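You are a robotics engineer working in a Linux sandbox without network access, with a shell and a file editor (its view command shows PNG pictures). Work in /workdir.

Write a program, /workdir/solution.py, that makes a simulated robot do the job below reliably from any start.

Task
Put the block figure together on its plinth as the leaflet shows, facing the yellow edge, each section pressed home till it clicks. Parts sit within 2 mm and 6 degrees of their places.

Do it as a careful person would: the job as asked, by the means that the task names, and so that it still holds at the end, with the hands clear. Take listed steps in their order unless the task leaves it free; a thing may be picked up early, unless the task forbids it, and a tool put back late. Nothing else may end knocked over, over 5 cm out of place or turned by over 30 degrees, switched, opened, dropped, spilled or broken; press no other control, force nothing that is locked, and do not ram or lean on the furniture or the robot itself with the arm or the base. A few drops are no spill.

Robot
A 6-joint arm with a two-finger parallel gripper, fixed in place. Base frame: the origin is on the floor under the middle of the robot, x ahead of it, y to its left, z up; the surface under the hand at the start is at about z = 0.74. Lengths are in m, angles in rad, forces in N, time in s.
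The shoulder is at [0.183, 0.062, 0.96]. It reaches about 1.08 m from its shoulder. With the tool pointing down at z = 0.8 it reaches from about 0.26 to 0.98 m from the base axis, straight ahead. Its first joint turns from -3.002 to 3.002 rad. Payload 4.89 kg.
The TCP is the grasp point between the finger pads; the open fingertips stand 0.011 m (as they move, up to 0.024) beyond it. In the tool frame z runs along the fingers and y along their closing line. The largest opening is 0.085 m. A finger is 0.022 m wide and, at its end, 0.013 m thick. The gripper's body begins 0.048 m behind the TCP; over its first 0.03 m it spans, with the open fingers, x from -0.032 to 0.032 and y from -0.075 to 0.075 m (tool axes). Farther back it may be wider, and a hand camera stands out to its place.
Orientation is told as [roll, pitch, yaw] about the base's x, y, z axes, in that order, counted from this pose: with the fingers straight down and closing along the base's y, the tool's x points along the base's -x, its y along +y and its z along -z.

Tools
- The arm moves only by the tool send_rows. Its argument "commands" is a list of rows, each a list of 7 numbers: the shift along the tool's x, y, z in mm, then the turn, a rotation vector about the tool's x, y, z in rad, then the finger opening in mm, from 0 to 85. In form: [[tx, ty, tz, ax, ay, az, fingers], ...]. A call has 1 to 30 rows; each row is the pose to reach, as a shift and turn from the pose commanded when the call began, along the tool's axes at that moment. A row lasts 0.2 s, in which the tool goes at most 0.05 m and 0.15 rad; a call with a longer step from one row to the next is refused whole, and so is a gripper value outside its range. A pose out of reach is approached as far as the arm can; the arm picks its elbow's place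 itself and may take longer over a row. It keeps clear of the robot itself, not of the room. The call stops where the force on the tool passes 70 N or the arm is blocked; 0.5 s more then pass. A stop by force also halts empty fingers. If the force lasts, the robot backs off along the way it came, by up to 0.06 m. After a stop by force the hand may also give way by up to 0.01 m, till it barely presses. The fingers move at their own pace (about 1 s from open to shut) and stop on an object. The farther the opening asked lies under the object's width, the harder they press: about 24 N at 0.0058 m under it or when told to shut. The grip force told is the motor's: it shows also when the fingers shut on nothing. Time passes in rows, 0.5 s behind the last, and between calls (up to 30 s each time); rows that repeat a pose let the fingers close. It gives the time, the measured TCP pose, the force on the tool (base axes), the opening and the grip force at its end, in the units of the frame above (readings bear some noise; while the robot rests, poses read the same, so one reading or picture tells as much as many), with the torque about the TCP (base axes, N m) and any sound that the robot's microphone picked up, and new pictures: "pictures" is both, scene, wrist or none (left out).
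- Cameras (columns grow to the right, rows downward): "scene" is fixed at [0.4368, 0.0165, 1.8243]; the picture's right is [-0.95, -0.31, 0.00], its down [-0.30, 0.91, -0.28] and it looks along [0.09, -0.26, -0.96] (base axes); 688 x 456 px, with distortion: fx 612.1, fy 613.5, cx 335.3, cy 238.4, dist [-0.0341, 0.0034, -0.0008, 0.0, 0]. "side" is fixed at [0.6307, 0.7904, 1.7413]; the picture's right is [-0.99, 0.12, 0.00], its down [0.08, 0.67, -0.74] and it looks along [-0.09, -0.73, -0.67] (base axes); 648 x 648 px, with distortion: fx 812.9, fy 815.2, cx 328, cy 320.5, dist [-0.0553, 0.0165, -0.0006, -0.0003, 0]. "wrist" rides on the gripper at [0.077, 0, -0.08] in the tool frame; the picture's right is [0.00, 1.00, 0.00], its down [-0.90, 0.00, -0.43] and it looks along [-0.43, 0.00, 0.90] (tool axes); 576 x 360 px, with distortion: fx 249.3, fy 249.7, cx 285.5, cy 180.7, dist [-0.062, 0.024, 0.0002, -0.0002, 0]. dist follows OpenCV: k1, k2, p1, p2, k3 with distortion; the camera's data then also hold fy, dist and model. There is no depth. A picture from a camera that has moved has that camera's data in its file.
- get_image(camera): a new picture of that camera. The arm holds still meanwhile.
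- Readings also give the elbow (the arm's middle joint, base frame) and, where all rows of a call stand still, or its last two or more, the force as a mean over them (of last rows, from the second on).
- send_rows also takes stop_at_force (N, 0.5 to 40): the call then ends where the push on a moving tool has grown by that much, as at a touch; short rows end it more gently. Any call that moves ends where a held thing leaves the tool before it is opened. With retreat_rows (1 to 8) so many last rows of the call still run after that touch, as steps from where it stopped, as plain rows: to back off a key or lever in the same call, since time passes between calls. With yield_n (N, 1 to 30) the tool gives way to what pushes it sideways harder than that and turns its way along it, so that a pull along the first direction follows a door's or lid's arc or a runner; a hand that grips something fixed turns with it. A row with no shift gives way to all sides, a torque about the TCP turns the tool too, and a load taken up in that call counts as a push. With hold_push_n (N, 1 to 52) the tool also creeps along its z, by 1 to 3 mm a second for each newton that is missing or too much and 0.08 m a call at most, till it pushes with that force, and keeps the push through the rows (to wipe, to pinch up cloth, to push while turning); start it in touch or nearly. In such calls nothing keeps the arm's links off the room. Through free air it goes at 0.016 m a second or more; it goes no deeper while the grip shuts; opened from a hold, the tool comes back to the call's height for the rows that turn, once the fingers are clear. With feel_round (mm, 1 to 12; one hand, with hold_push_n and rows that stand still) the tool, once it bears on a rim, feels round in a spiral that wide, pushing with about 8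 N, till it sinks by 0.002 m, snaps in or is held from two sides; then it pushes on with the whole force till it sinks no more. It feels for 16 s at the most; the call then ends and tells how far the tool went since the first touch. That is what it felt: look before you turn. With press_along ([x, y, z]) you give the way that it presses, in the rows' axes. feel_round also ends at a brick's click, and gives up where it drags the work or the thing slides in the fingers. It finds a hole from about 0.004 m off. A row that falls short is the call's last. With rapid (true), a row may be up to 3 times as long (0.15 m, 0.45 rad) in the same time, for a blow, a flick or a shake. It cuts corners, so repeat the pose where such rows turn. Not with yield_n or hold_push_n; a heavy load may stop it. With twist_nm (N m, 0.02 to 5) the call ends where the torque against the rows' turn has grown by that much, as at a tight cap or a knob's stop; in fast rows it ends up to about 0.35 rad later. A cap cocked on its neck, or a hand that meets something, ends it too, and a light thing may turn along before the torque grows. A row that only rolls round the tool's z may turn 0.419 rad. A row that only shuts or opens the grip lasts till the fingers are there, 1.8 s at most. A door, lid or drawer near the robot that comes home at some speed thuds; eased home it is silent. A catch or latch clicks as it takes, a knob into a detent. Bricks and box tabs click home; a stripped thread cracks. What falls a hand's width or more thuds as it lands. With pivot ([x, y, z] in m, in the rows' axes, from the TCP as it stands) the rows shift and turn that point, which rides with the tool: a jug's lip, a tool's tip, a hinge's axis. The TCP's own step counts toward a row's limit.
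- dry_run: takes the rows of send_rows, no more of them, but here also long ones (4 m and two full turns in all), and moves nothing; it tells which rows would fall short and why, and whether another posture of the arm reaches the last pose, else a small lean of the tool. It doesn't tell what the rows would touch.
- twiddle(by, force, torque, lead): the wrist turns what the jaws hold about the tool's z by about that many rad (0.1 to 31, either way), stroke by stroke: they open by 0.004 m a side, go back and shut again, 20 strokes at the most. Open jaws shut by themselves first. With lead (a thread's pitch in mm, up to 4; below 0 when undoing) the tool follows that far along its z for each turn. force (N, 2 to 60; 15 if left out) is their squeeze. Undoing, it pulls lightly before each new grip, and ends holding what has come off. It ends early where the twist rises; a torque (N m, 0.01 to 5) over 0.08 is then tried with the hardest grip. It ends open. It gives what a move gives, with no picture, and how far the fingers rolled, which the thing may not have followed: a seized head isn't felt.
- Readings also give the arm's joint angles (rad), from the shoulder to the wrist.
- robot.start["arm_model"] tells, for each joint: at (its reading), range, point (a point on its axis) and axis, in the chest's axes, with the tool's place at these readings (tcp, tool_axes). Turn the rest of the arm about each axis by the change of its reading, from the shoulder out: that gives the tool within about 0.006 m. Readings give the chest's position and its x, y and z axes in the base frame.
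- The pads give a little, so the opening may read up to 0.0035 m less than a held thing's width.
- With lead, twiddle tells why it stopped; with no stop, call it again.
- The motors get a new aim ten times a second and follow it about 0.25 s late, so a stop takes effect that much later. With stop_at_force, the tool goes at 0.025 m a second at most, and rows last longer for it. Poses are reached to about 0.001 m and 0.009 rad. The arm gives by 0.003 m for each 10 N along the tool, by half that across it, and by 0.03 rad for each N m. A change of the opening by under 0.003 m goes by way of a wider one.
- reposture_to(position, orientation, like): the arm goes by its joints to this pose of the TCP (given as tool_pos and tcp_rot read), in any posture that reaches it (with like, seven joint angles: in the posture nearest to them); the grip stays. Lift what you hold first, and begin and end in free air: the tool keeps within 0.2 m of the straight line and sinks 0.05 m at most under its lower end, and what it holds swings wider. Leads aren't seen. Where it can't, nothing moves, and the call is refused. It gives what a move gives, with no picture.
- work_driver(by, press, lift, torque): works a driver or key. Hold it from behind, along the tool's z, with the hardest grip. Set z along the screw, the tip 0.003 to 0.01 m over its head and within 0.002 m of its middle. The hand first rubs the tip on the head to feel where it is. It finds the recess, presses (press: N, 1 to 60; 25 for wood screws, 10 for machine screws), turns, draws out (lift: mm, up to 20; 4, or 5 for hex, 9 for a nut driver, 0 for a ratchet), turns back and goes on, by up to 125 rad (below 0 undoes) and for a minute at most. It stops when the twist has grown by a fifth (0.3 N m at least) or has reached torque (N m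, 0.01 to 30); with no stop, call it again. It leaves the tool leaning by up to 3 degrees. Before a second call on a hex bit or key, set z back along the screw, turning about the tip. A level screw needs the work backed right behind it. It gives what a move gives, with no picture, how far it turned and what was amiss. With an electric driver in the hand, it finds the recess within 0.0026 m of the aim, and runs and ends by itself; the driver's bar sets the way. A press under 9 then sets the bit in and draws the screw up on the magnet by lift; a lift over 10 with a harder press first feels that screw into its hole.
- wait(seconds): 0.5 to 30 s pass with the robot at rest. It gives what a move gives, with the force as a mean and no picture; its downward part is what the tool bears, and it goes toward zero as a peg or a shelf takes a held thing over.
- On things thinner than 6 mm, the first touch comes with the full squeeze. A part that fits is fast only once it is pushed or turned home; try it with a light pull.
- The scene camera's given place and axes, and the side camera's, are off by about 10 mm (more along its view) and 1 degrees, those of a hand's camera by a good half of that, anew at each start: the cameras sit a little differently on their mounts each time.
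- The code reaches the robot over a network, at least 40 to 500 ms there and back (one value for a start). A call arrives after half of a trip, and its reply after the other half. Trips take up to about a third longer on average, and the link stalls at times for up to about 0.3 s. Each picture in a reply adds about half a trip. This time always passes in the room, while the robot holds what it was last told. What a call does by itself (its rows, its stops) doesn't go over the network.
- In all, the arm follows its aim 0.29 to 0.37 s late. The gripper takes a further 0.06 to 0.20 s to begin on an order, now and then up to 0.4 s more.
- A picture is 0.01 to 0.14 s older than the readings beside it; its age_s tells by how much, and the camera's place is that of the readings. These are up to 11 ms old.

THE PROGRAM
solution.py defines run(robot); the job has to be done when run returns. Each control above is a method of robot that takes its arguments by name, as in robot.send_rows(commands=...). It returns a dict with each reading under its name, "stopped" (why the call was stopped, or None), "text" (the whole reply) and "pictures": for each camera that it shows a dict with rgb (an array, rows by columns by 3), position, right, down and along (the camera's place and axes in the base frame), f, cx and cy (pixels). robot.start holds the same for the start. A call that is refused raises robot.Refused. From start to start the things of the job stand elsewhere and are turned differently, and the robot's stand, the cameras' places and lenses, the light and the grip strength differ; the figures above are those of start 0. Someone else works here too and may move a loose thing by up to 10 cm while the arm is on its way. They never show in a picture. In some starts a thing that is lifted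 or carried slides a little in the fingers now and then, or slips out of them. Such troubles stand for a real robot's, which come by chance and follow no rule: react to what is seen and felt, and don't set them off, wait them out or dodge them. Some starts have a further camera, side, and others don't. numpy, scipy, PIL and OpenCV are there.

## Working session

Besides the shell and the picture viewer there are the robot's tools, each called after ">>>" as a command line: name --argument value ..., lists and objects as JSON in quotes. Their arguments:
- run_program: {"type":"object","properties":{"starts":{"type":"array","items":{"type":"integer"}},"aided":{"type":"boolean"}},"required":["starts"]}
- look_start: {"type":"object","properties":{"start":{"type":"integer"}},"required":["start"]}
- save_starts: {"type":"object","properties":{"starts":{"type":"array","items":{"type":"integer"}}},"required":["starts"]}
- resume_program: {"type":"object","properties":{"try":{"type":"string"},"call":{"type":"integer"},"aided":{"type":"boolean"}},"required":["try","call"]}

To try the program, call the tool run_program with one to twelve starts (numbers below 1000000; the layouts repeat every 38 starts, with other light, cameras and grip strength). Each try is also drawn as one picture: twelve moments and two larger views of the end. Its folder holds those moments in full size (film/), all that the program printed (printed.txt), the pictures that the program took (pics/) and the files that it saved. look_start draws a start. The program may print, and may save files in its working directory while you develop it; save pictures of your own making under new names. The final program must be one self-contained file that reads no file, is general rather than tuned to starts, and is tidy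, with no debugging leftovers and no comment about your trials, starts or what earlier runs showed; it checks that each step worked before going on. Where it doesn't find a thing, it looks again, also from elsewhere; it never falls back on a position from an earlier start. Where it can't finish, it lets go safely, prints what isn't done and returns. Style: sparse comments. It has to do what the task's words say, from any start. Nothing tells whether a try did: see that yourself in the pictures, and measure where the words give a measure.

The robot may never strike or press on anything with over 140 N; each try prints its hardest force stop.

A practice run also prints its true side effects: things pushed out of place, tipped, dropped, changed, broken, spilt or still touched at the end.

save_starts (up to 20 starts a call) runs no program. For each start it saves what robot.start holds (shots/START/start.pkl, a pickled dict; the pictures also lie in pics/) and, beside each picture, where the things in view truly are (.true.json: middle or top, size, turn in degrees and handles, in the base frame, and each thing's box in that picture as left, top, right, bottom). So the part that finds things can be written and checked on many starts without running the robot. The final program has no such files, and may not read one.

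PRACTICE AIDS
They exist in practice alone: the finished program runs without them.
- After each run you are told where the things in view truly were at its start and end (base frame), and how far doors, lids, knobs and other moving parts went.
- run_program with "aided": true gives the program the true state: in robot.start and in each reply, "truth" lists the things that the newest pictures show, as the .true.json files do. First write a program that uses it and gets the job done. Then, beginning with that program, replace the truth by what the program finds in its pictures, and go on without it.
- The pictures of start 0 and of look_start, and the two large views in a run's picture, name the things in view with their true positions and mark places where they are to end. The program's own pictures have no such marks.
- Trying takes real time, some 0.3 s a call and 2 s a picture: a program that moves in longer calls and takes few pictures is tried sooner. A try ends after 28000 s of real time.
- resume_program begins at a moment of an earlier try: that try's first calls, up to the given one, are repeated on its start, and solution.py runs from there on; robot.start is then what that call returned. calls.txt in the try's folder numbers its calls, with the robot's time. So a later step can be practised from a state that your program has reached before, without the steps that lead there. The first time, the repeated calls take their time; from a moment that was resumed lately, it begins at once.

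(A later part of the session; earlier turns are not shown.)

View /workdir/runs/034_start185/film.png

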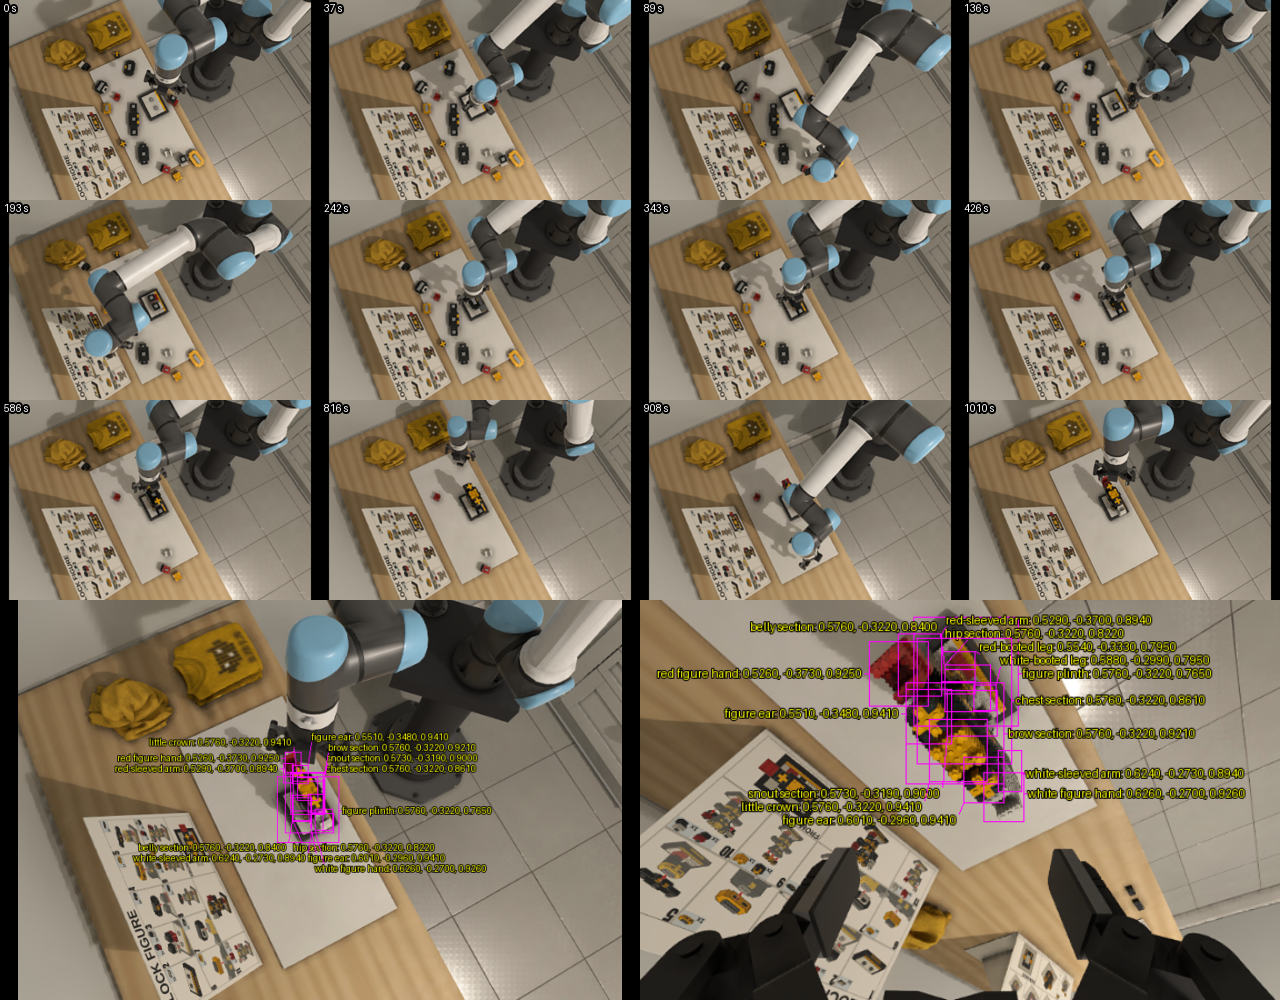

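>>> run_program --starts '[190,191,192,193,194,195,196,197,198,199]'

```text
start 190: the program ran to its end; ended at 1041 s after 453 calls; force stops 0; side effects: none; picture: runs/035_start190/film.png
truly, at the start (base frame, m): figure plinth middle [0.541, -0.216, 0.765], turned -135.0 degrees; white-booted leg middle [0.534, -0.075, 0.768], turned -66.0 degrees; red-booted leg middle [0.418, -0.318, 0.771], turned 167.0 degrees; hip section middle [0.363, -0.481, 0.762], turned 120.0 degrees; belly section middle [0.625, -0.05, 0.762], turned 167.0 degrees; chest section middle [0.667, -0.303, 0.765], turned -170.0 degrees; neck section middle [0.56, -0.484, 0.762], turned 35.0 degrees; snout section middle [0.501, -0.585, 0.76], turned -30.0 degrees; brow section middle [0.882, -0.139, 0.765], turned 42.0 degrees; little crown middle [0.771, -0.183, 0.76], turned -76.0 degrees; figure ear middle [0.513, -0.371, 0.76], turned 138.0 degrees; figure ear middle [0.405, -0.567, 0.752], turned 25.0 degrees; white-sleeved arm middle [0.353, -0.251, 0.769], turned 54.0 degrees; red-sleeved arm middle [0.704, -0.02, 0.774], turned 36.0 degrees; white figure hand middle [0.846, -0.004, 0.755], turned 94.0 degrees; red figure hand middle [0.467, -0.138, 0.755], turned 128.0 degrees
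truly, at the end (base frame, m): figure plinth middle [0.541, -0.216, 0.765], turned -135.0 degrees; white-booted leg middle [0.552, -0.193, 0.795], turned -135.0 degrees; red-booted leg middle [0.518, -0.227, 0.795], turned -135.0 degrees; hip section middle [0.541, -0.216, 0.822], turned -135.0 degrees; belly section middle [0.541, -0.216, 0.84], turned -135.0 degrees; chest section middle [0.541, -0.216, 0.861], turned -136.0 degrees; neck section middle [0.541, -0.216, 0.882], turned 44.0 degrees; snout section middle [0.538, -0.213, 0.9], turned -136.0 degrees; brow section middle [0.541, -0.216, 0.921], turned -135.0 degrees; little crown middle [0.54, -0.216, 0.941], turned -45.0 degrees; figure ear middle [0.566, -0.191, 0.941], turned 134.0 degrees; figure ear middle [0.515, -0.241, 0.941], turned -135.0 degrees; white-sleeved arm middle [0.589, -0.168, 0.894], turned -136.0 degrees; red-sleeved arm middle [0.492, -0.263, 0.894], turned -135.0 degrees; white figure hand middle [0.592, -0.166, 0.926], turned -135.0 degrees; red figure hand middle [0.489, -0.266, 0.925], turned 44.0 degrees
Trying again with the neck section: the neck section is not where it was.
Trying again with the red-sleeved arm: the carry was cut short.
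The figure is complete.

start 191: the program ran to its end; ended at 926 s after 389 calls; force stops 0; side effects: none; picture: runs/035_start191/film.png
truly, at the start (base frame, m): figure plinth middle [0.663, -0.317, 0.765], turned -125.0 degrees; white-booted leg middle [0.862, -0.097, 0.771], turned 150.0 degrees; red-booted leg middle [0.384, -0.532, 0.768], turned 60.0 degrees; hip section middle [0.524, -0.624, 0.762], turned 61.0 degrees; belly section middle [0.808, -0.271, 0.762], turned -17.0 degrees; chest section middle [0.733, -0.401, 0.765], turned -135.0 degrees; neck section middle [0.595, -0.492, 0.762], turned -7.0 degrees; snout section middle [0.646, -0.633, 0.762], turned 38.0 degrees; brow section middle [1.022, -0.255, 0.765], turned -17.0 degrees; little crown middle [0.776, -0.057, 0.757], turned 97.0 degrees; figure ear middle [0.882, -0.364, 0.76], turned 155.0 degrees; figure ear middle [0.487, -0.5, 0.76], turned -71.0 degrees; white-sleeved arm middle [0.448, -0.421, 0.774], turned -100.0 degrees; red-sleeved arm middle [0.74, -0.141, 0.774], turned -18.0 degrees; white figure hand middle [0.957, -0.193, 0.763], turned -68.0 degrees; red figure hand middle [0.555, -0.397, 0.763], turned -148.0 degrees
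truly, at the end (base frame, m): figure plinth middle [0.663, -0.317, 0.765], turned -125.0 degrees; white-booted leg middle [0.67, -0.292, 0.795], turned -125.0 degrees; red-booted leg middle [0.643, -0.332, 0.795], turned -125.0 degrees; hip section middle [0.663, -0.317, 0.822], turned -125.0 degrees; belly section middle [0.663, -0.317, 0.84], turned -125.0 degrees; chest section middle [0.663, -0.317, 0.861], turned -125.0 degrees; neck section middle [0.663, -0.317, 0.882], turned -125.0 degrees; snout section middle [0.659, -0.314, 0.9], turned -125.0 degrees; brow section middle [0.663, -0.317, 0.921], turned -125.0 degrees; little crown middle [0.663, -0.317, 0.941], turned -34.0 degrees; figure ear middle [0.683, -0.287, 0.941], turned -35.0 degrees; figure ear middle [0.642, -0.346, 0.941], turned 145.0 degrees; white-sleeved arm middle [0.701, -0.261, 0.894], turned -124.0 degrees; red-sleeved arm middle [0.624, -0.373, 0.894], turned -125.0 degrees; white figure hand middle [0.704, -0.257, 0.926], turned -125.0 degrees; red figure hand middle [0.622, -0.376, 0.925], turned -125.0 degrees
Trying again with the snout section: the carry was cut short.
The figure is complete.

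start 192: the program ran to its end; ended at 1002 s after 392 calls; force stops 0; side effects: none; picture: runs/035_start192/film.png
truly, at the start (base frame, m): figure plinth middle [0.681, -0.224, 0.765], turned -121.0 degrees; white-booted leg middle [0.846, -0.206, 0.771], turned 62.0 degrees; red-booted leg middle [0.578, -0.58, 0.769], turned 8.0 degrees; hip section middle [0.701, -0.609, 0.76], turned 150.0 degrees; belly section middle [0.916, -0.113, 0.762], turned 151.0 degrees; chest section middle [0.827, -0.361, 0.765], turned -141.0 degrees; neck section middle [0.788, -0.509, 0.76], turned 61.0 degrees; snout section middle [0.711, -0.478, 0.762], turned -136.0 degrees; brow section middle [0.943, -0.241, 0.765], turned -122.0 degrees; little crown middle [0.833, -0.068, 0.76], turned 69.0 degrees; figure ear middle [0.822, -0.149, 0.76], turned -90.0 degrees; figure ear middle [0.423, -0.439, 0.752], turned -45.0 degrees; white-sleeved arm middle [0.681, -0.414, 0.774], turned 109.0 degrees; red-sleeved arm middle [0.754, -0.101, 0.774], turned 54.0 degrees; white figure hand middle [0.894, -0.388, 0.763], turned 21.0 degrees; red figure hand middle [0.58, -0.354, 0.763], turned 41.0 degrees
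truly, at the end (base frame, m): figure plinth middle [0.681, -0.224, 0.765], turned -121.0 degrees; white-booted leg middle [0.686, -0.199, 0.795], turned -121.0 degrees; red-booted leg middle [0.661, -0.24, 0.795], turned -121.0 degrees; hip section middle [0.681, -0.224, 0.822], turned -121.0 degrees; belly section middle [0.681, -0.224, 0.84], turned -121.0 degrees; chest section middle [0.681, -0.224, 0.861], turned -121.0 degrees; neck section middle [0.681, -0.224, 0.882], turned 59.0 degrees; snout section middle [0.677, -0.222, 0.9], turned -121.0 degrees; brow section middle [0.681, -0.224, 0.921], turned -121.0 degrees; little crown middle [0.681, -0.224, 0.941], turned -121.0 degrees; figure ear middle [0.662, -0.255, 0.941], turned -31.0 degrees; figure ear middle [0.699, -0.193, 0.941], turned 149.0 degrees; white-sleeved arm middle [0.716, -0.166, 0.894], turned -121.0 degrees; red-sleeved arm middle [0.645, -0.282, 0.894], turned -121.0 degrees; white figure hand middle [0.718, -0.162, 0.926], turned -121.0 degrees; red figure hand middle [0.643, -0.285, 0.925], turned -121.0 degrees
Trying again with the white-booted leg: the white-booted leg is not where it was.
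The figure is complete.

start 193: the program ran to its end; ended at 930 s after 414 calls; force stops 0; side effects: none; picture: runs/035_start193/film.png
truly, at the start (base frame, m): figure plinth middle [0.612, -0.216, 0.765], turned -135.0 degrees; white-booted leg middle [0.719, -0.146, 0.771], turned 84.0 degrees; red-booted leg middle [0.511, -0.296, 0.771], turned -143.0 degrees; hip section middle [0.474, -0.439, 0.762], turned -135.0 degrees; belly section middle [0.852, -0.076, 0.762], turned -149.0 degrees; chest section middle [0.52, -0.162, 0.762], turned 51.0 degrees; neck section middle [0.495, -0.562, 0.76], turned 41.0 degrees; snout section middle [0.566, -0.361, 0.762], turned 129.0 degrees; brow section middle [0.854, -0.205, 0.765], turned 130.0 degrees; little crown middle [0.763, -0.393, 0.758], turned -137.0 degrees; figure ear middle [0.742, -0.236, 0.76], turned 81.0 degrees; figure ear middle [0.318, -0.368, 0.755], turned 45.0 degrees; white-sleeved arm middle [0.404, -0.404, 0.774], turned 35.0 degrees; red-sleeved arm middle [1.009, -0.177, 0.756], turned -135.0 degrees; white figure hand middle [0.759, -0.09, 0.763], turned 85.0 degrees; red figure hand middle [0.578, -0.509, 0.763], turned 111.0 degrees
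truly, at the end (base frame, m): figure plinth middle [0.611, -0.216, 0.765], turned -135.0 degrees; white-booted leg middle [0.623, -0.193, 0.795], turned -135.0 degrees; red-booted leg middle [0.589, -0.227, 0.795], turned -135.0 degrees; hip section middle [0.611, -0.216, 0.822], turned -135.0 degrees; belly section middle [0.611, -0.216, 0.84], turned -135.0 degrees; chest section middle [0.611, -0.216, 0.861], turned -135.0 degrees; neck section middle [0.611, -0.216, 0.882], turned -135.0 degrees; snout section middle [0.608, -0.213, 0.9], turned -135.0 degrees; brow section middle [0.611, -0.216, 0.921], turned -135.0 degrees; little crown middle [0.611, -0.216, 0.941], turned -45.0 degrees; figure ear middle [0.637, -0.19, 0.941], turned -45.0 degrees; figure ear middle [0.585, -0.241, 0.941], turned -45.0 degrees; white-sleeved arm middle [0.659, -0.168, 0.894], turned -135.0 degrees; red-sleeved arm middle [0.563, -0.263, 0.894], turned -136.0 degrees; white figure hand middle [0.662, -0.165, 0.926], turned -135.0 degrees; red figure hand middle [0.56, -0.266, 0.925], turned -136.0 degrees
Trying again with the white-sleeved arm: the white-sleeved arm is not where it was.
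The figure is complete.

start 194: the program ran to its end; ended at 1003 s after 434 calls; force stops 0; side effects: none; picture: runs/035_start194/film.png
truly, at the start (base frame, m): figure plinth middle [0.612, -0.216, 0.765], turned -135.0 degrees; white-booted leg middle [0.733, -0.008, 0.771], turned -45.0 degrees; red-booted leg middle [0.643, -0.31, 0.771], turned 137.0 degrees; hip section middle [0.395, -0.386, 0.762], turned 158.0 degrees; belly section middle [0.923, 0.061, 0.754], turned 41.0 degrees; chest section middle [0.786, -0.288, 0.765], turned -135.0 degrees; neck section middle [0.498, -0.57, 0.759], turned -44.0 degrees; snout section middle [0.659, -0.445, 0.762], turned 104.0 degrees; brow section middle [0.895, -0.066, 0.765], turned 3.0 degrees; little crown middle [0.957, -0.211, 0.756], turned -66.0 degrees; figure ear middle [0.515, -0.164, 0.752], turned -136.0 degrees; figure ear middle [0.415, -0.5, 0.752], turned -130.0 degrees; white-sleeved arm middle [0.603, -0.593, 0.756], turned -120.0 degrees; red-sleeved arm middle [0.78, -0.147, 0.774], turned -141.0 degrees; white figure hand middle [0.601, -0.109, 0.763], turned 135.0 degrees; red figure hand middle [0.426, -0.289, 0.763], turned -37.0 degrees
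truly, at the end (base frame, m): figure plinth middle [0.611, -0.215, 0.765], turned -135.0 degrees; white-booted leg middle [0.622, -0.193, 0.795], turned -135.0 degrees; red-booted leg middle [0.588, -0.227, 0.795], turned -135.0 degrees; hip section middle [0.611, -0.215, 0.822], turned -135.0 degrees; belly section middle [0.611, -0.215, 0.84], turned 45.0 degrees; chest section middle [0.611, -0.215, 0.861], turned -136.0 degrees; neck section middle [0.611, -0.215, 0.882], turned 44.0 degrees; snout section middle [0.608, -0.212, 0.9], turned -136.0 degrees; brow section middle [0.611, -0.215, 0.921], turned -136.0 degrees; little crown middle [0.611, -0.215, 0.941], turned 44.0 degrees; figure ear middle [0.637, -0.19, 0.941], turned -46.0 degrees; figure ear middle [0.585, -0.241, 0.941], turned -136.0 degrees; white-sleeved arm middle [0.659, -0.168, 0.894], turned -136.0 degrees; red-sleeved arm middle [0.562, -0.263, 0.894], turned -136.0 degrees; white figure hand middle [0.662, -0.165, 0.926], turned -136.0 degrees; red figure hand middle [0.559, -0.266, 0.925], turned 45.0 degrees
The figure is complete.

start 195: the program ran to its end; ended at 872 s after 390 calls; force stops 0; side effects: none; picture: runs/035_start195/film.png
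truly, at the start (base frame, m): figure plinth middle [0.594, -0.2, 0.765], turned -65.0 degrees; white-booted leg middle [0.738, 0.064, 0.771], turned 109.0 degrees; red-booted leg middle [0.459, -0.487, 0.771], turned -126.0 degrees; hip section middle [0.55, -0.335, 0.762], turned -51.0 degrees; belly section middle [0.795, -0.009, 0.762], turned -46.0 degrees; chest section middle [0.686, -0.29, 0.765], turned -141.0 degrees; neck section middle [0.503, -0.538, 0.762], turned 24.0 degrees; snout section middle [0.597, -0.431, 0.762], turned 83.0 degrees; brow section middle [0.931, -0.098, 0.765], turned 76.0 degrees; little crown middle [0.843, -0.163, 0.76], turned 144.0 degrees; figure ear middle [0.401, -0.281, 0.76], turned -60.0 degrees; figure ear middle [0.371, -0.377, 0.76], turned -133.0 degrees; white-sleeved arm middle [0.345, -0.265, 0.766], turned -136.0 degrees; red-sleeved arm middle [0.667, 0.03, 0.774], turned 25.0 degrees; white figure hand middle [0.829, 0.127, 0.755], turned 65.0 degrees; red figure hand middle [0.721, -0.155, 0.763], turned 164.0 degrees
truly, at the end (base frame, m): figure plinth middle [0.594, -0.199, 0.765], turned -65.0 degrees; white-booted leg middle [0.576, -0.181, 0.795], turned -64.0 degrees; red-booted leg middle [0.597, -0.225, 0.795], turned -65.0 degrees; hip section middle [0.594, -0.199, 0.822], turned -64.0 degrees; belly section middle [0.594, -0.199, 0.84], turned -64.0 degrees; chest section middle [0.594, -0.199, 0.861], turned -64.0 degrees; neck section middle [0.594, -0.199, 0.882], turned -65.0 degrees; snout section middle [0.59, -0.201, 0.9], turned -65.0 degrees; brow section middle [0.594, -0.199, 0.921], turned -65.0 degrees; little crown middle [0.594, -0.199, 0.941], turned 25.0 degrees; figure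 ear middle [0.609, -0.232, 0.941], turned -155.0 degrees; figure ear middle [0.579, -0.167, 0.941], turned -64.0 degrees; white-sleeved arm middle [0.565, -0.138, 0.894], turned -64.0 degrees; red-sleeved arm middle [0.623, -0.261, 0.894], turned -65.0 degrees; white figure hand middle [0.563, -0.135, 0.926], turned -65.0 degrees; red figure hand middle [0.625, -0.264, 0.925], turned 116.0 degrees
Trying again with the little crown: the carry was cut short.
The figure is complete.

start 196: the program ran to its end; ended at 1077 s after 510 calls; force stops 0; side effects: none; picture: runs/035_start196/film.png
truly, at the start (base frame, m): figure plinth middle [0.622, -0.33, 0.765], turned 51.0 degrees; white-booted leg middle [0.778, -0.095, 0.771], turned 60.0 degrees; red-booted leg middle [0.407, -0.43, 0.771], turned 153.0 degrees; hip section middle [0.444, -0.528, 0.762], turned -165.0 degrees; belly section middle [0.899, -0.062, 0.754], turned 97.0 degrees; chest section middle [0.74, -0.437, 0.765], turned -120.0 degrees; neck section middle [0.549, -0.6, 0.762], turned 99.0 degrees; snout section middle [0.618, -0.518, 0.762], turned -110.0 degrees; brow section middle [0.873, -0.2, 0.765], turned -175.0 degrees; little crown middle [0.721, -0.048, 0.759], turned -177.0 degrees; figure ear middle [0.503, -0.281, 0.76], turned 67.0 degrees; figure ear middle [0.486, -0.46, 0.76], turned 64.0 degrees; white-sleeved arm middle [0.609, -0.677, 0.761], turned 104.0 degrees; red-sleeved arm middle [0.804, -0.036, 0.774], turned 134.0 degrees; white figure hand middle [0.967, -0.242, 0.763], turned 89.0 degrees; red figure hand middle [0.529, -0.219, 0.755], turned -155.0 degrees
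truly, at the end (base frame, m): figure plinth middle [0.621, -0.329, 0.765], turned 51.0 degrees; white-booted leg middle [0.612, -0.353, 0.795], turned 50.0 degrees; red-booted leg middle [0.643, -0.316, 0.795], turned 50.0 degrees; hip section middle [0.621, -0.329, 0.822], turned 50.0 degrees; belly section middle [0.621, -0.329, 0.84], turned 51.0 degrees; chest section middle [0.621, -0.329, 0.861], turned 50.0 degrees; neck section middle [0.621, -0.329, 0.882], turned 50.0 degrees; snout section middle [0.624, -0.332, 0.9], turned 51.0 degrees; brow section middle [0.621, -0.329, 0.921], turned 50.0 degrees; little crown middle [0.621, -0.329, 0.941], turned -129.0 degrees; figure ear middle [0.598, -0.357, 0.941], turned 51.0 degrees; figure ear middle [0.644, -0.302, 0.941], turned 141.0 degrees; white-sleeved arm middle [0.578, -0.382, 0.894], turned 51.0 degrees; red-sleeved arm middle [0.665, -0.277, 0.894], turned 51.0 degrees; white figure hand middle [0.575, -0.385, 0.926], turned 51.0 degrees; red figure hand middle [0.667, -0.274, 0.925], turned -129.0 degrees
Trying again with the neck section: the neck section is not where it was.
Trying again with the right ear: the carry was cut short.
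Trying again with the white hand: the carry was cut short.
The figure is complete.

start 197: the program ran to its end; ended at 874 s after 434 calls; force stops 0; side effects: none; picture: runs/035_start197/film.png
truly, at the start (base frame, m): figure plinth middle [0.682, -0.216, 0.765], turned -135.0 degrees; white-booted leg middle [0.798, 0.039, 0.768], turned 85.0 degrees; red-booted leg middle [0.709, -0.44, 0.771], turned -115.0 degrees; hip section middle [0.544, -0.438, 0.762], turned -135.0 degrees; belly section middle [0.961, 0.082, 0.754], turned -51.0 degrees; chest section middle [0.765, -0.287, 0.765], turned 40.0 degrees; neck section middle [0.653, -0.537, 0.762], turned -17.0 degrees; snout section middle [0.902, -0.306, 0.762], turned -129.0 degrees; brow section middle [0.973, -0.18, 0.765], turned -35.0 degrees; little crown middle [0.774, -0.425, 0.76], turned 149.0 degrees; figure ear middle [0.885, 0.022, 0.76], turned -168.0 degrees; figure ear middle [0.494, -0.257, 0.752], turned 158.0 degrees; white-sleeved arm middle [0.463, -0.341, 0.774], turned 58.0 degrees; red-sleeved arm middle [0.877, -0.092, 0.774], turned -154.0 degrees; white figure hand middle [1.052, -0.027, 0.755], turned -168.0 degrees; red figure hand middle [0.59, -0.315, 0.763], turned 5.0 degrees
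truly, at the end (base frame, m): figure plinth middle [0.682, -0.215, 0.765], turned -135.0 degrees; white-booted leg middle [0.693, -0.193, 0.795], turned -135.0 degrees; red-booted leg middle [0.659, -0.227, 0.795], turned -135.0 degrees; hip section middle [0.682, -0.215, 0.822], turned -135.0 degrees; belly section middle [0.682, -0.215, 0.84], turned 44.0 degrees; chest section middle [0.682, -0.215, 0.861], turned -136.0 degrees; neck section middle [0.682, -0.216, 0.882], turned 44.0 degrees; snout section middle [0.679, -0.213, 0.9], turned -136.0 degrees; brow section middle [0.682, -0.216, 0.921], turned -135.0 degrees; little crown middle [0.682, -0.216, 0.941], turned -45.0 degrees; figure ear middle [0.708, -0.19, 0.941], turned -135.0 degrees; figure ear middle [0.656, -0.241, 0.941], turned -46.0 degrees; white-sleeved arm middle [0.731, -0.168, 0.894], turned -135.0 degrees; red-sleeved arm middle [0.633, -0.263, 0.894], turned -136.0 degrees; white figure hand middle [0.733, -0.165, 0.926], turned 45.0 degrees; red figure hand middle [0.63, -0.266, 0.925], turned 44.0 degrees
Trying again with the brow section: the brow section is not where it was.
Trying again with the white hand: the white hand has moved.
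Trying again with the white hand: the carry was cut short.
The figure is complete.

start 198: the program ran to its end; ended at 828 s after 392 calls; force stops 0; side effects: none; picture: runs/035_start198/film.png
truly, at the start (base frame, m): figure plinth middle [0.572, -0.387, 0.765], turned 57.0 degrees; white-booted leg middle [0.911, -0.043, 0.768], turned 120.0 degrees; red-booted leg middle [0.48, -0.575, 0.763], turned 35.0 degrees; hip section middle [0.673, -0.651, 0.762], turned 59.0 degrees; belly section middle [0.94, -0.184, 0.762], turned -138.0 degrees; chest section middle [0.858, -0.387, 0.765], turned -140.0 degrees; neck section middle [0.733, -0.431, 0.762], turned 145.0 degrees; snout section middle [0.739, -0.553, 0.762], turned -37.0 degrees; brow section middle [0.845, -0.141, 0.765], turned 124.0 degrees; little crown middle [0.759, -0.151, 0.758], turned 131.0 degrees; figure ear middle [1.019, -0.058, 0.752], turned -153.0 degrees; figure ear middle [0.587, -0.601, 0.76], turned 9.0 degrees; white-sleeved arm middle [0.746, -0.335, 0.774], turned -86.0 degrees; red-sleeved arm middle [0.97, -0.092, 0.769], turned 116.0 degrees; white figure hand middle [0.639, -0.267, 0.761], turned 82.0 degrees; red figure hand middle [0.884, -0.487, 0.76], turned -106.0 degrees
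truly, at the end (base frame, m): figure plinth middle [0.572, -0.387, 0.765], turned 57.0 degrees; white-booted leg middle [0.566, -0.411, 0.795], turned 56.0 degrees; red-booted leg middle [0.592, -0.371, 0.795], turned 57.0 degrees; hip section middle [0.572, -0.387, 0.822], turned 57.0 degrees; belly section middle [0.572, -0.387, 0.84], turned 56.0 degrees; chest section middle [0.572, -0.387, 0.861], turned 56.0 degrees; neck section middle [0.572, -0.387, 0.882], turned -124.0 degrees; snout section middle [0.575, -0.389, 0.9], turned 56.0 degrees; brow section middle [0.572, -0.387, 0.921], turned 55.0 degrees; little crown middle [0.572, -0.387, 0.941], turned 56.0 degrees; figure ear middle [0.593, -0.357, 0.941], turned 56.0 degrees; figure ear middle [0.552, -0.416, 0.941], turned -125.0 degrees; white-sleeved arm middle [0.534, -0.443, 0.894], turned 57.0 degrees; red-sleeved arm middle [0.611, -0.331, 0.894], turned 56.0 degrees; white figure hand middle [0.532, -0.446, 0.926], turned 55.0 degrees; red figure hand middle [0.613, -0.327, 0.925], turned -124.0 degrees
Trying again with the snout section: the snout section is not where it was.
The figure is complete.

start 199: the program ran to its end; ended at 813 s after 369 calls; force stops 0; side effects: none; picture: runs/035_start199/film.png
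truly, at the start (base frame, m): figure plinth middle [0.575, -0.32, 0.765], turned 59.0 degrees; white-booted leg middle [0.72, -0.091, 0.763], turned -58.0 degrees; red-booted leg middle [0.451, -0.51, 0.771], turned -86.0 degrees; hip section middle [0.548, -0.52, 0.762], turned 52.0 degrees; belly section middle [0.834, -0.219, 0.762], turned -138.0 degrees; chest section middle [0.677, -0.505, 0.765], turned -46.0 degrees; neck section middle [0.366, -0.498, 0.762], turned 3.0 degrees; snout section middle [0.434, -0.628, 0.762], turned -31.0 degrees; brow section middle [0.887, -0.315, 0.765], turned -20.0 degrees; little crown middle [0.797, -0.395, 0.76], turned -141.0 degrees; figure ear middle [0.709, -0.291, 0.76], turned -104.0 degrees; figure ear middle [0.596, -0.714, 0.755], turned -121.0 degrees; white-sleeved arm middle [0.497, -0.462, 0.774], turned 52.0 degrees; red-sleeved arm middle [0.956, -0.19, 0.766], turned -84.0 degrees; white figure hand middle [0.735, -0.361, 0.763], turned 36.0 degrees; red figure hand middle [0.455, -0.377, 0.76], turned -14.0 degrees
truly, at the end (base frame, m): figure plinth middle [0.575, -0.32, 0.765], turned 59.0 degrees; white-booted leg middle [0.569, -0.345, 0.795], turned 60.0 degrees; red-booted leg middle [0.594, -0.303, 0.795], turned 59.0 degrees; hip section middle [0.574, -0.32, 0.822], turned 59.0 degrees; belly section middle [0.574, -0.32, 0.84], turned 60.0 degrees; chest section middle [0.574, -0.32, 0.861], turned 59.0 degrees; neck section middle [0.574, -0.32, 0.882], turned 59.0 degrees; snout section middle [0.578, -0.322, 0.9], turned 60.0 degrees; brow section middle [0.574, -0.32, 0.921], turned 60.0 degrees; little crown middle [0.574, -0.32, 0.941], turned 59.0 degrees; figure ear middle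 [0.556, -0.351, 0.941], turned -120.0 degrees; figure ear middle [0.593, -0.289, 0.941], turned 149.0 degrees; white-sleeved arm middle [0.54, -0.378, 0.894], turned 60.0 degrees; red-sleeved arm middle [0.609, -0.261, 0.894], turned 60.0 degrees; white figure hand middle [0.538, -0.382, 0.926], turned -120.0 degrees; red figure hand middle [0.611, -0.258, 0.925], turned -121.0 degrees
The figure is complete.
```

>>> run_program --starts '[200,201,202,203,204,205,206,207,208]'

```text
start 200: the program ran to its end; ended at 911 s after 400 calls; force stops 0; side effects: none; picture: runs/036_start200/film.png
truly, at the start (base frame, m): figure plinth middle [0.576, -0.334, 0.764], turned -50.0 degrees; white-booted leg middle [0.983, -0.352, 0.763], turned 35.0 degrees; red-booted leg middle [0.458, -0.375, 0.769], turned 19.0 degrees; hip section middle [0.433, -0.577, 0.762], turned 50.0 degrees; belly section middle [0.781, -0.246, 0.762], turned -73.0 degrees; chest section middle [0.721, -0.467, 0.765], turned -141.0 degrees; neck section middle [0.551, -0.732, 0.762], turned 158.0 degrees; snout section middle [0.627, -0.6, 0.762], turned -25.0 degrees; brow section middle [0.865, -0.334, 0.765], turned -4.0 degrees; little crown middle [0.594, -0.528, 0.76], turned -130.0 degrees; figure ear middle [0.535, -0.508, 0.76], turned 126.0 degrees; figure ear middle [0.542, -0.566, 0.76], turned -62.0 degrees; white-sleeved arm middle [0.525, -0.652, 0.774], turned -4.0 degrees; red-sleeved arm middle [0.982, -0.199, 0.76], turned 1.0 degrees; white figure hand middle [0.747, -0.081, 0.76], turned 15.0 degrees; red figure hand middle [0.358, -0.498, 0.763], turned 45.0 degrees
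truly, at the end (base frame, m): figure plinth middle [0.576, -0.334, 0.764], turned -50.0 degrees; white-booted leg middle [0.554, -0.321, 0.793], turned -49.0 degrees; red-booted leg middle [0.585, -0.357, 0.794], turned -50.0 degrees; hip section middle [0.575, -0.333, 0.821], turned -50.0 degrees; belly section middle [0.575, -0.333, 0.839], turned -49.0 degrees; chest section middle [0.575, -0.333, 0.86], turned -49.0 degrees; neck section middle [0.574, -0.332, 0.881], turned 131.0 degrees; snout section middle [0.571, -0.335, 0.899], turned -49.0 degrees; brow section middle [0.574, -0.332, 0.92], turned -49.0 degrees; little crown middle [0.573, -0.331, 0.94], turned 131.0 degrees; figure ear middle [0.55, -0.304, 0.939], turned 41.0 degrees; figure ear middle [0.597, -0.359, 0.94], turned -139.0 degrees; white-sleeved arm middle [0.53, -0.281, 0.892], turned -49.0 degrees; red-sleeved arm middle [0.619, -0.383, 0.895], turned -49.0 degrees; white figure hand middle [0.526, -0.277, 0.923], turned -49.0 degrees; red figure hand middle [0.621, -0.386, 0.926], turned 131.0 degrees
The figure is complete.

start 201: the program ran to its end; ended at 882 s after 390 calls; force stops 0; side effects: none; picture: runs/036_start201/film.png
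truly, at the start (base frame, m): figure plinth middle [0.655, -0.261, 0.765], turned -154.0 degrees; white-booted leg middle [0.819, -0.191, 0.771], turned -85.0 degrees; red-booted leg middle [0.389, -0.436, 0.756], turned -40.0 degrees; hip section middle [0.577, -0.392, 0.762], turned -116.0 degrees; belly section middle [0.951, 0.084, 0.754], turned 67.0 degrees; chest section middle [0.792, -0.325, 0.765], turned -141.0 degrees; neck section middle [0.474, -0.475, 0.759], turned -45.0 degrees; snout section middle [0.682, -0.428, 0.762], turned 19.0 degrees; brow section middle [0.926, -0.054, 0.765], turned 132.0 degrees; little crown middle [0.747, -0.158, 0.76], turned 46.0 degrees; figure ear middle [0.987, 0.021, 0.752], turned -12.0 degrees; figure ear middle [0.508, -0.351, 0.76], turned 96.0 degrees; white-sleeved arm middle [0.617, -0.594, 0.774], turned -3.0 degrees; red-sleeved arm middle [0.779, -0.015, 0.774], turned 64.0 degrees; white figure hand middle [0.904, -0.117, 0.763], turned 131.0 degrees; red figure hand middle [0.424, -0.338, 0.76], turned -41.0 degrees
truly, at the end (base frame, m): figure plinth middle [0.655, -0.261, 0.765], turned -154.0 degrees; white-booted leg middle [0.673, -0.243, 0.795], turned -154.0 degrees; red-booted leg middle [0.63, -0.264, 0.795], turned -154.0 degrees; hip section middle [0.655, -0.261, 0.822], turned -154.0 degrees; belly section middle [0.655, -0.261, 0.84], turned 26.0 degrees; chest section middle [0.655, -0.261, 0.861], turned -154.0 degrees; neck section middle [0.655, -0.261, 0.882], turned 26.0 degrees; snout section middle [0.653, -0.257, 0.9], turned -154.0 degrees; brow section middle [0.655, -0.261, 0.921], turned -154.0 degrees; little crown middle [0.655, -0.261, 0.941], turned -154.0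 degrees; figure ear middle [0.622, -0.276, 0.941], turned 26.0 degrees; figure ear middle [0.687, -0.245, 0.941], turned 117.0 degrees; white-sleeved arm middle [0.716, -0.231, 0.894], turned -154.0 degrees; red-sleeved arm middle [0.594, -0.291, 0.894], turned -154.0 degrees; white figure hand middle [0.719, -0.229, 0.926], turned 26.0 degrees; red figure hand middle [0.59, -0.293, 0.926], turned 26.0 degrees
Trying again with the white hand: the white hand has moved.
The figure is complete.

start 202: the program ran to its end; ended at 828 s after 394 calls; force stops 0; side effects: none; picture: runs/036_start202/film.png
truly, at the start (base frame, m): figure plinth middle [0.564, -0.36, 0.765], turned 58.0 degrees; white-booted leg middle [0.73, -0.332, 0.771], turned -79.0 degrees; red-booted leg middle [0.406, -0.435, 0.77], turned 71.0 degrees; hip section middle [0.438, -0.615, 0.762], turned -135.0 degrees; belly section middle [0.675, -0.25, 0.762], turned 22.0 degrees; chest section middle [0.662, -0.563, 0.765], turned -152.0 degrees; neck section middle [0.482, -0.699, 0.762], turned 50.0 degrees; snout section middle [0.551, -0.762, 0.759], turned 151.0 degrees; brow section middle [0.917, -0.336, 0.765], turned -106.0 degrees; little crown middle [0.803, -0.259, 0.76], turned 12.0 degrees; figure ear middle [0.871, -0.11, 0.752], turned -96.0 degrees; figure ear middle [0.525, -0.598, 0.76], turned 178.0 degrees; white-sleeved arm middle [0.536, -0.502, 0.774], turned 35.0 degrees; red-sleeved arm middle [0.758, -0.145, 0.774], turned -87.0 degrees; white figure hand middle [0.859, -0.168, 0.755], turned -52.0 degrees; red figure hand middle [0.314, -0.512, 0.759], turned -46.0 degrees
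truly, at the end (base frame, m): figure plinth middle [0.564, -0.359, 0.765], turned 58.0 degrees; white-booted leg middle [0.558, -0.384, 0.795], turned 58.0 degrees; red-booted leg middle [0.583, -0.343, 0.795], turned 57.0 degrees; hip section middle [0.563, -0.359, 0.822], turned 58.0 degrees; belly section middle [0.563, -0.359, 0.84], turned 58.0 degrees; chest section middle [0.563, -0.359, 0.861], turned 57.0 degrees; neck section middle [0.563, -0.359, 0.882], turned 57.0 degrees; snout section middle [0.567, -0.361, 0.9], turned 57.0 degrees; brow section middle [0.564, -0.359, 0.921], turned 57.0 degrees; little crown middle [0.564, -0.359, 0.941], turned -123.0 degrees; figure ear middle [0.583, -0.329, 0.941], turned 148.0 degrees; figure ear middle [0.544, -0.389, 0.941], turned 58.0 degrees; white-sleeved arm middle [0.527, -0.416, 0.894], turned 57.0 degrees; red-sleeved arm middle [0.6, -0.302, 0.894], turned 58.0 degrees; white figure hand middle [0.525, -0.42, 0.926], turned -123.0 degrees; red figure hand middle [0.602, -0.298, 0.926], turned -123.0 degrees
The figure is complete.

start 203: the program ran to its end; ended at 937 s after 391 calls; force stops 0; side effects: none; picture: runs/036_start203/film.png
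truly, at the start (base frame, m): figure plinth middle [0.593, -0.33, 0.765], turned 126.0 degrees; white-booted leg middle [0.886, -0.11, 0.763], turned 49.0 degrees; red-booted leg middle [0.365, -0.492, 0.771], turned 139.0 degrees; hip section middle [0.484, -0.643, 0.762], turned 58.0 degrees; belly section middle [0.805, -0.216, 0.762], turned -172.0 degrees; chest section middle [0.641, -0.491, 0.765], turned -150.0 degrees; neck section middle [0.569, -0.673, 0.762], turned 13.0 degrees; snout section middle [0.46, -0.399, 0.762], turned -63.0 degrees; brow section middle [0.956, -0.21, 0.762], turned 13.0 degrees; little crown middle [0.858, -0.33, 0.76], turned 125.0 degrees; figure ear middle [0.851, -0.039, 0.752], turned -160.0 degrees; figure ear middle [0.452, -0.566, 0.76], turned 87.0 degrees; white-sleeved arm middle [0.674, -0.607, 0.774], turned -120.0 degrees; red-sleeved arm middle [0.761, -0.34, 0.774], turned -64.0 degrees; white figure hand middle [0.862, -0.437, 0.761], turned 159.0 degrees; red figure hand middle [0.554, -0.468, 0.763], turned -58.0 degrees
truly, at the end (base frame, m): figure plinth middle [0.592, -0.329, 0.765], turned 126.0 degrees; white-booted leg middle [0.613, -0.343, 0.795], turned 126.0 degrees; red-booted leg middle [0.585, -0.305, 0.795], turned 126.0 degrees; hip section middle [0.592, -0.329, 0.822], turned 126.0 degrees; belly section middle [0.592, -0.329, 0.84], turned 126.0 degrees; chest section middle [0.592, -0.329, 0.861], turned 126.0 degrees; neck section middle [0.592, -0.329, 0.882], turned -55.0 degrees; snout section middle [0.595, -0.326, 0.9], turned 125.0 degrees; brow section middle [0.592, -0.329, 0.921], turned 125.0 degrees; little crown middle [0.592, -0.329, 0.941], turned 36.0 degrees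; figure ear middle [0.571, -0.299, 0.941], turned 125.0 degrees; figure ear middle [0.613, -0.358, 0.941], turned 35.0 degrees; white-sleeved arm middle [0.631, -0.384, 0.894], turned 125.0 degrees; red-sleeved arm middle [0.552, -0.273, 0.894], turned 126.0 degrees; white figure hand middle [0.634, -0.387, 0.926], turned -55.0 degrees; red figure hand middle [0.55, -0.27, 0.925], turned -55.0 degrees
Trying again with the red hand: the carry was cut short.
The figure is complete.

start 204: the program ran to its end; ended at 842 s after 409 calls; force stops 0; side effects: none; picture: runs/036_start204/film.png
truly, at the start (base frame, m): figure plinth middle [0.571, -0.321, 0.763], turned 135.0 degrees; white-booted leg middle [0.769, -0.071, 0.771], turned 47.0 degrees; red-booted leg middle [0.413, -0.407, 0.767], turned 177.0 degrees; hip section middle [0.436, -0.548, 0.762], turned 74.0 degrees; belly section middle [0.834, -0.219, 0.762], turned -138.0 degrees; chest section middle [0.721, -0.501, 0.765], turned 76.0 degrees; neck section middle [0.502, -0.595, 0.762], turned 81.0 degrees; snout section middle [0.614, -0.595, 0.762], turned -156.0 degrees; brow section middle [0.934, -0.228, 0.765], turned 37.0 degrees; little crown middle [0.715, -0.151, 0.76], turned -91.0 degrees; figure ear middle [0.46, -0.468, 0.76], turned 45.0 degrees; figure ear middle [0.333, -0.495, 0.755], turned 135.0 degrees; white-sleeved arm middle [0.558, -0.645, 0.774], turned -53.0 degrees; red-sleeved arm middle [0.655, -0.194, 0.774], turned -31.0 degrees; white figure hand middle [0.761, -0.344, 0.763], turned -6.0 degrees; red figure hand middle [0.542, -0.719, 0.763], turned -49.0 degrees
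truly, at the end (base frame, m): figure plinth middle [0.571, -0.32, 0.763], turned 135.0 degrees; white-booted leg middle [0.593, -0.331, 0.794], turned 135.0 degrees; red-booted leg middle [0.559, -0.297, 0.793], turned 135.0 degrees; hip section middle [0.57, -0.319, 0.821], turned 135.0 degrees; belly section middle [0.569, -0.318, 0.839], turned 135.0 degrees; chest section middle [0.569, -0.318, 0.86], turned 135.0 degrees; neck section middle [0.569, -0.318, 0.881], turned 135.0 degrees; snout section middle [0.571, -0.314, 0.899], turned 135.0 degrees; brow section middle [0.568, -0.317, 0.92], turned 135.0 degrees; little crown middle [0.568, -0.317, 0.939], turned -136.0 degrees; figure ear middle [0.593, -0.342, 0.94], turned 135.0 degrees; figure ear middle [0.542, -0.291, 0.938], turned 134.0 degrees; white-sleeved arm middle [0.616, -0.365, 0.895], turned 135.0 degrees; red-sleeved arm middle [0.52, -0.269, 0.891], turned 133.0 degrees; white figure hand middle [0.619, -0.368, 0.926], turned 135.0 degrees; red figure hand middle [0.517, -0.266, 0.922], turned -45.0 degrees
The figure is complete.

start 205: the program ran to its end; ended at 1115 s after 503 calls; force stops 0; side effects: none; picture: runs/036_start205/film.png
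truly, at the start (base frame, m): figure plinth middle [0.662, -0.245, 0.765], turned 126.0 degrees; white-booted leg middle [0.775, -0.195, 0.771], turned -104.0 degrees; red-booted leg middle [0.701, -0.125, 0.771], turned 93.0 degrees; hip section middle [0.478, -0.509, 0.762], turned 37.0 degrees; belly section middle [0.923, -0.087, 0.762], turned 15.0 degrees; chest section middle [0.803, -0.368, 0.765], turned -146.0 degrees; neck section middle [0.564, -0.642, 0.759], turned -145.0 degrees; snout section middle [0.666, -0.511, 0.762], turned -151.0 degrees; brow section middle [1.033, -0.162, 0.762], turned -54.0 degrees; little crown middle [0.887, -0.286, 0.76], turned -24.0 degrees; figure ear middle [0.5, -0.245, 0.752], turned 114.0 degrees; figure ear middle [0.639, -0.591, 0.757], turned -7.0 degrees; white-sleeved arm middle [0.446, -0.43, 0.774], turned 20.0 degrees; red-sleeved arm middle [0.946, -0.201, 0.774], turned -101.0 degrees; white figure hand middle [0.885, -0.011, 0.759], turned -180.0 degrees; red figure hand middle [0.615, -0.458, 0.763], turned -20.0 degrees
truly, at the end (base frame, m): figure plinth middle [0.662, -0.244, 0.765], turned 126.0 degrees; white-booted leg middle [0.682, -0.259, 0.795], turned 125.0 degrees; red-booted leg middle [0.654, -0.22, 0.795], turned 126.0 degrees; hip section middle [0.662, -0.244, 0.822], turned 126.0 degrees; belly section middle [0.662, -0.244, 0.84], turned -55.0 degrees; chest section middle [0.662, -0.244, 0.861], turned 125.0 degrees; neck section middle [0.662, -0.244, 0.882], turned 125.0 degrees; snout section middle [0.665, -0.242, 0.9], turned 125.0 degrees; brow section middle [0.662, -0.244, 0.921], turned 125.0 degrees; little crown middle [0.662, -0.244, 0.941], turned -55.0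 degrees; figure ear middle [0.682, -0.274, 0.941], turned 125.0 degrees; figure ear middle [0.641, -0.215, 0.941], turned -55.0 degrees; white-sleeved arm middle [0.701, -0.3, 0.894], turned 126.0 degrees; red-sleeved arm middle [0.623, -0.189, 0.894], turned 125.0 degrees; white figure hand middle [0.703, -0.303, 0.926], turned 125.0 degrees; red figure hand middle [0.62, -0.185, 0.925], turned -55.0 degrees
Trying again with the snout section: the carry was cut short.
Trying again with the brow section: the carry was cut short.
Trying again with the left ear: the carry was cut short.
Trying again with the little crown: the fingers did not get the little crown.
Trying again with the little crown: the little crown is not where it was.
The figure is complete.

start 206: the program ran to its end; ended at 790 s after 376 calls; force stops 0; side effects: none; picture: runs/036_start206/film.png
truly, at the start (base frame, m): figure plinth middle [0.507, -0.334, 0.765], turned -106.0 degrees; white-booted leg middle [0.853, -0.195, 0.768], turned 163.0 degrees; red-booted leg middle [0.35, -0.466, 0.771], turned 157.0 degrees; hip section middle [0.41, -0.662, 0.762], turned -147.0 degrees; belly section middle [0.922, -0.326, 0.759], turned 102.0 degrees; chest section middle [0.658, -0.482, 0.765], turned 88.0 degrees; neck section middle [0.485, -0.728, 0.762], turned -51.0 degrees; snout section middle [0.535, -0.584, 0.762], turned -136.0 degrees; brow section middle [0.798, -0.318, 0.765], turned 129.0 degrees; little crown middle [0.673, -0.199, 0.76], turned -42.0 degrees; figure ear middle [0.744, -0.048, 0.752], turned -103.0 degrees; figure ear middle [0.426, -0.453, 0.76], turned -2.0 degrees; white-sleeved arm middle [0.606, -0.626, 0.771], turned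 -54.0 degrees; red-sleeved arm middle [0.849, -0.085, 0.766], turned -73.0 degrees; white figure hand middle [0.596, -0.16, 0.759], turned 97.0 degrees; red figure hand middle [0.381, -0.404, 0.763], turned -70.0 degrees
truly, at the end (base frame, m): figure plinth middle [0.506, -0.334, 0.765], turned -106.0 degrees; white-booted leg middle [0.505, -0.309, 0.795], turned -106.0 degrees; red-booted leg middle [0.492, -0.355, 0.795], turned -107.0 degrees; hip section middle [0.506, -0.334, 0.822], turned -106.0 degrees; belly section middle [0.506, -0.334, 0.84], turned 74.0 degrees; chest section middle [0.506, -0.334, 0.861], turned -106.0 degrees; neck section middle [0.506, -0.334, 0.882], turned 74.0 degrees; snout section middle [0.503, -0.333, 0.9], turned -106.0 degrees; brow section middle [0.506, -0.334, 0.921], turned -106.0 degrees; little crown middle [0.506, -0.334, 0.941], turned 163.0 degrees; figure ear middle [0.496, -0.369, 0.941], turned -106.0 degrees; figure ear middle [0.516, -0.3, 0.941], turned 164.0 degrees; white-sleeved arm middle [0.525, -0.269, 0.894], turned -107.0 degrees; red-sleeved arm middle [0.488, -0.399, 0.894], turned -106.0 degrees; white figure hand middle [0.526, -0.265, 0.926], turned 74.0 degrees; red figure hand middle [0.486, -0.403, 0.925], turned -106.0 degrees
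The figure is complete.

start 207: the program ran to its end; ended at 950 s after 407 calls; force stops 0; side effects: none; picture: runs/036_start207/film.png
truly, at the start (base frame, m): figure plinth middle [0.677, -0.258, 0.765], turned 110.0 degrees; white-booted leg middle [0.807, -0.061, 0.771], turned 116.0 degrees; red-booted leg middle [0.526, -0.43, 0.771], turned 125.0 degrees; hip section middle [0.652, -0.656, 0.76], turned 165.0 degrees; belly section middle [0.868, -0.161, 0.762], turned -50.0 degrees; chest section middle [0.792, -0.396, 0.765], turned -141.0 degrees; neck section middle [0.514, -0.567, 0.762], turned 27.0 degrees; snout section middle [0.687, -0.547, 0.762], turned 111.0 degrees; brow section middle [1.022, -0.2, 0.765], turned -12.0 degrees; little crown middle [0.899, -0.258, 0.76], turned 39.0 degrees; figure ear middle [0.846, -0.291, 0.76], turned 159.0 degrees; figure ear middle [0.49, -0.36, 0.76], turned -48.0 degrees; white-sleeved arm middle [0.918, -0.354, 0.774], turned 66.0 degrees; red-sleeved arm middle [0.891, 0.007, 0.766], turned -30.0 degrees; white figure hand middle [0.7, -0.098, 0.752], turned 61.0 degrees; red figure hand middle [0.829, -0.202, 0.763], turned 135.0 degrees
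truly, at the end (base frame, m): figure plinth middle [0.677, -0.257, 0.765], turned 110.0 degrees; white-booted leg middle [0.693, -0.277, 0.795], turned 110.0 degrees; red-booted leg middle [0.677, -0.232, 0.795], turned 110.0 degrees; hip section middle [0.677, -0.257, 0.822], turned 110.0 degrees; belly section middle [0.677, -0.257, 0.84], turned -70.0 degrees; chest section middle [0.677, -0.257, 0.861], turned 110.0 degrees; neck section middle [0.677, -0.257, 0.882], turned 110.0 degrees; snout section middle [0.681, -0.256, 0.9], turned 109.0 degrees; brow section middle [0.677, -0.257, 0.921], turned 110.0 degrees; little crown middle [0.677, -0.257, 0.941], turned -70.0 degrees; figure ear middle [0.69, -0.291, 0.941], turned -159.0 degrees; figure ear middle [0.665, -0.223, 0.941], turned 20.0 degrees; white-sleeved arm middle [0.701, -0.321, 0.894], turned 110.0 degrees; red-sleeved arm middle [0.654, -0.193, 0.894], turned 110.0 degrees; white figure hand middle [0.702, -0.325, 0.926], turned -70.0 degrees; red figure hand middle [0.653, -0.19, 0.925], turned 111.0 degrees
The figure is complete.

start 208: the program ran to its end; ended at 1186 s after 551 calls; force stops 0; side effects: none; picture: runs/036_start208/film.png
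truly, at the start (base frame, m): figure plinth middle [0.576, -0.27, 0.765], turned -52.0 degrees; white-booted leg middle [0.979, -0.083, 0.763], turned 151.0 degrees; red-booted leg middle [0.397, -0.376, 0.771], turned -162.0 degrees; hip section middle [0.448, -0.519, 0.762], turned -2.0 degrees; belly section middle [0.863, -0.112, 0.762], turned 145.0 degrees; chest section middle [0.721, -0.396, 0.765], turned -141.0 degrees; neck section middle [0.52, -0.621, 0.762], turned 73.0 degrees; snout section middle [0.6, -0.493, 0.762], turned -15.0 degrees; brow section middle [0.81, -0.167, 0.765], turned 126.0 degrees; little crown middle [0.902, -0.281, 0.76], turned -7.0 degrees; figure ear middle [0.78, 0.019, 0.752], turned 77.0 degrees; figure ear middle [0.43, -0.306, 0.752], turned -64.0 degrees; white-sleeved arm middle [0.499, -0.349, 0.774], turned -133.0 degrees; red-sleeved arm middle [0.727, -0.291, 0.774], turned 46.0 degrees; white figure hand middle [0.973, -0.173, 0.759], turned -86.0 degrees; red figure hand middle [0.363, -0.435, 0.763], turned 177.0 degrees
truly, at the end (base frame, m): figure plinth middle [0.577, -0.269, 0.765], turned -53.0 degrees; white-booted leg middle [0.556, -0.255, 0.795], turned -52.0 degrees; red-booted leg middle [0.585, -0.293, 0.795], turned -53.0 degrees; hip section middle [0.577, -0.269, 0.822], turned -53.0 degrees; belly section middle [0.577, -0.269, 0.84], turned -53.0 degrees; chest section middle [0.577, -0.269, 0.861], turned -52.0 degrees; neck section middle [0.577, -0.269, 0.882], turned 127.0 degrees; snout section middle [0.574, -0.271, 0.9], turned -53.0 degrees; brow section middle [0.577, -0.269, 0.921], turned -53.0 degrees; little crown middle [0.577, -0.269, 0.941], turned -53.0 degrees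; figure ear middle [0.555, -0.24, 0.941], turned -53.0 degrees; figure ear middle [0.599, -0.297, 0.941], turned -53.0 degrees; white-sleeved arm middle [0.536, -0.215, 0.894], turned -53.0 degrees; red-sleeved arm middle [0.619, -0.323, 0.894], turned -52.0 degrees; white figure hand middle [0.533, -0.212, 0.926], turned -52.0 degrees; red figure hand middle [0.621, -0.326, 0.926], turned 127.0 degrees
Trying again with the white-booted leg: the carry was cut short.
Trying again with the belly section: the carry was cut short.
Trying again with the white-sleeved arm: the white-sleeved arm is not where it was.
Trying again with the white hand: the carry was cut short.
The figure is complete.
```

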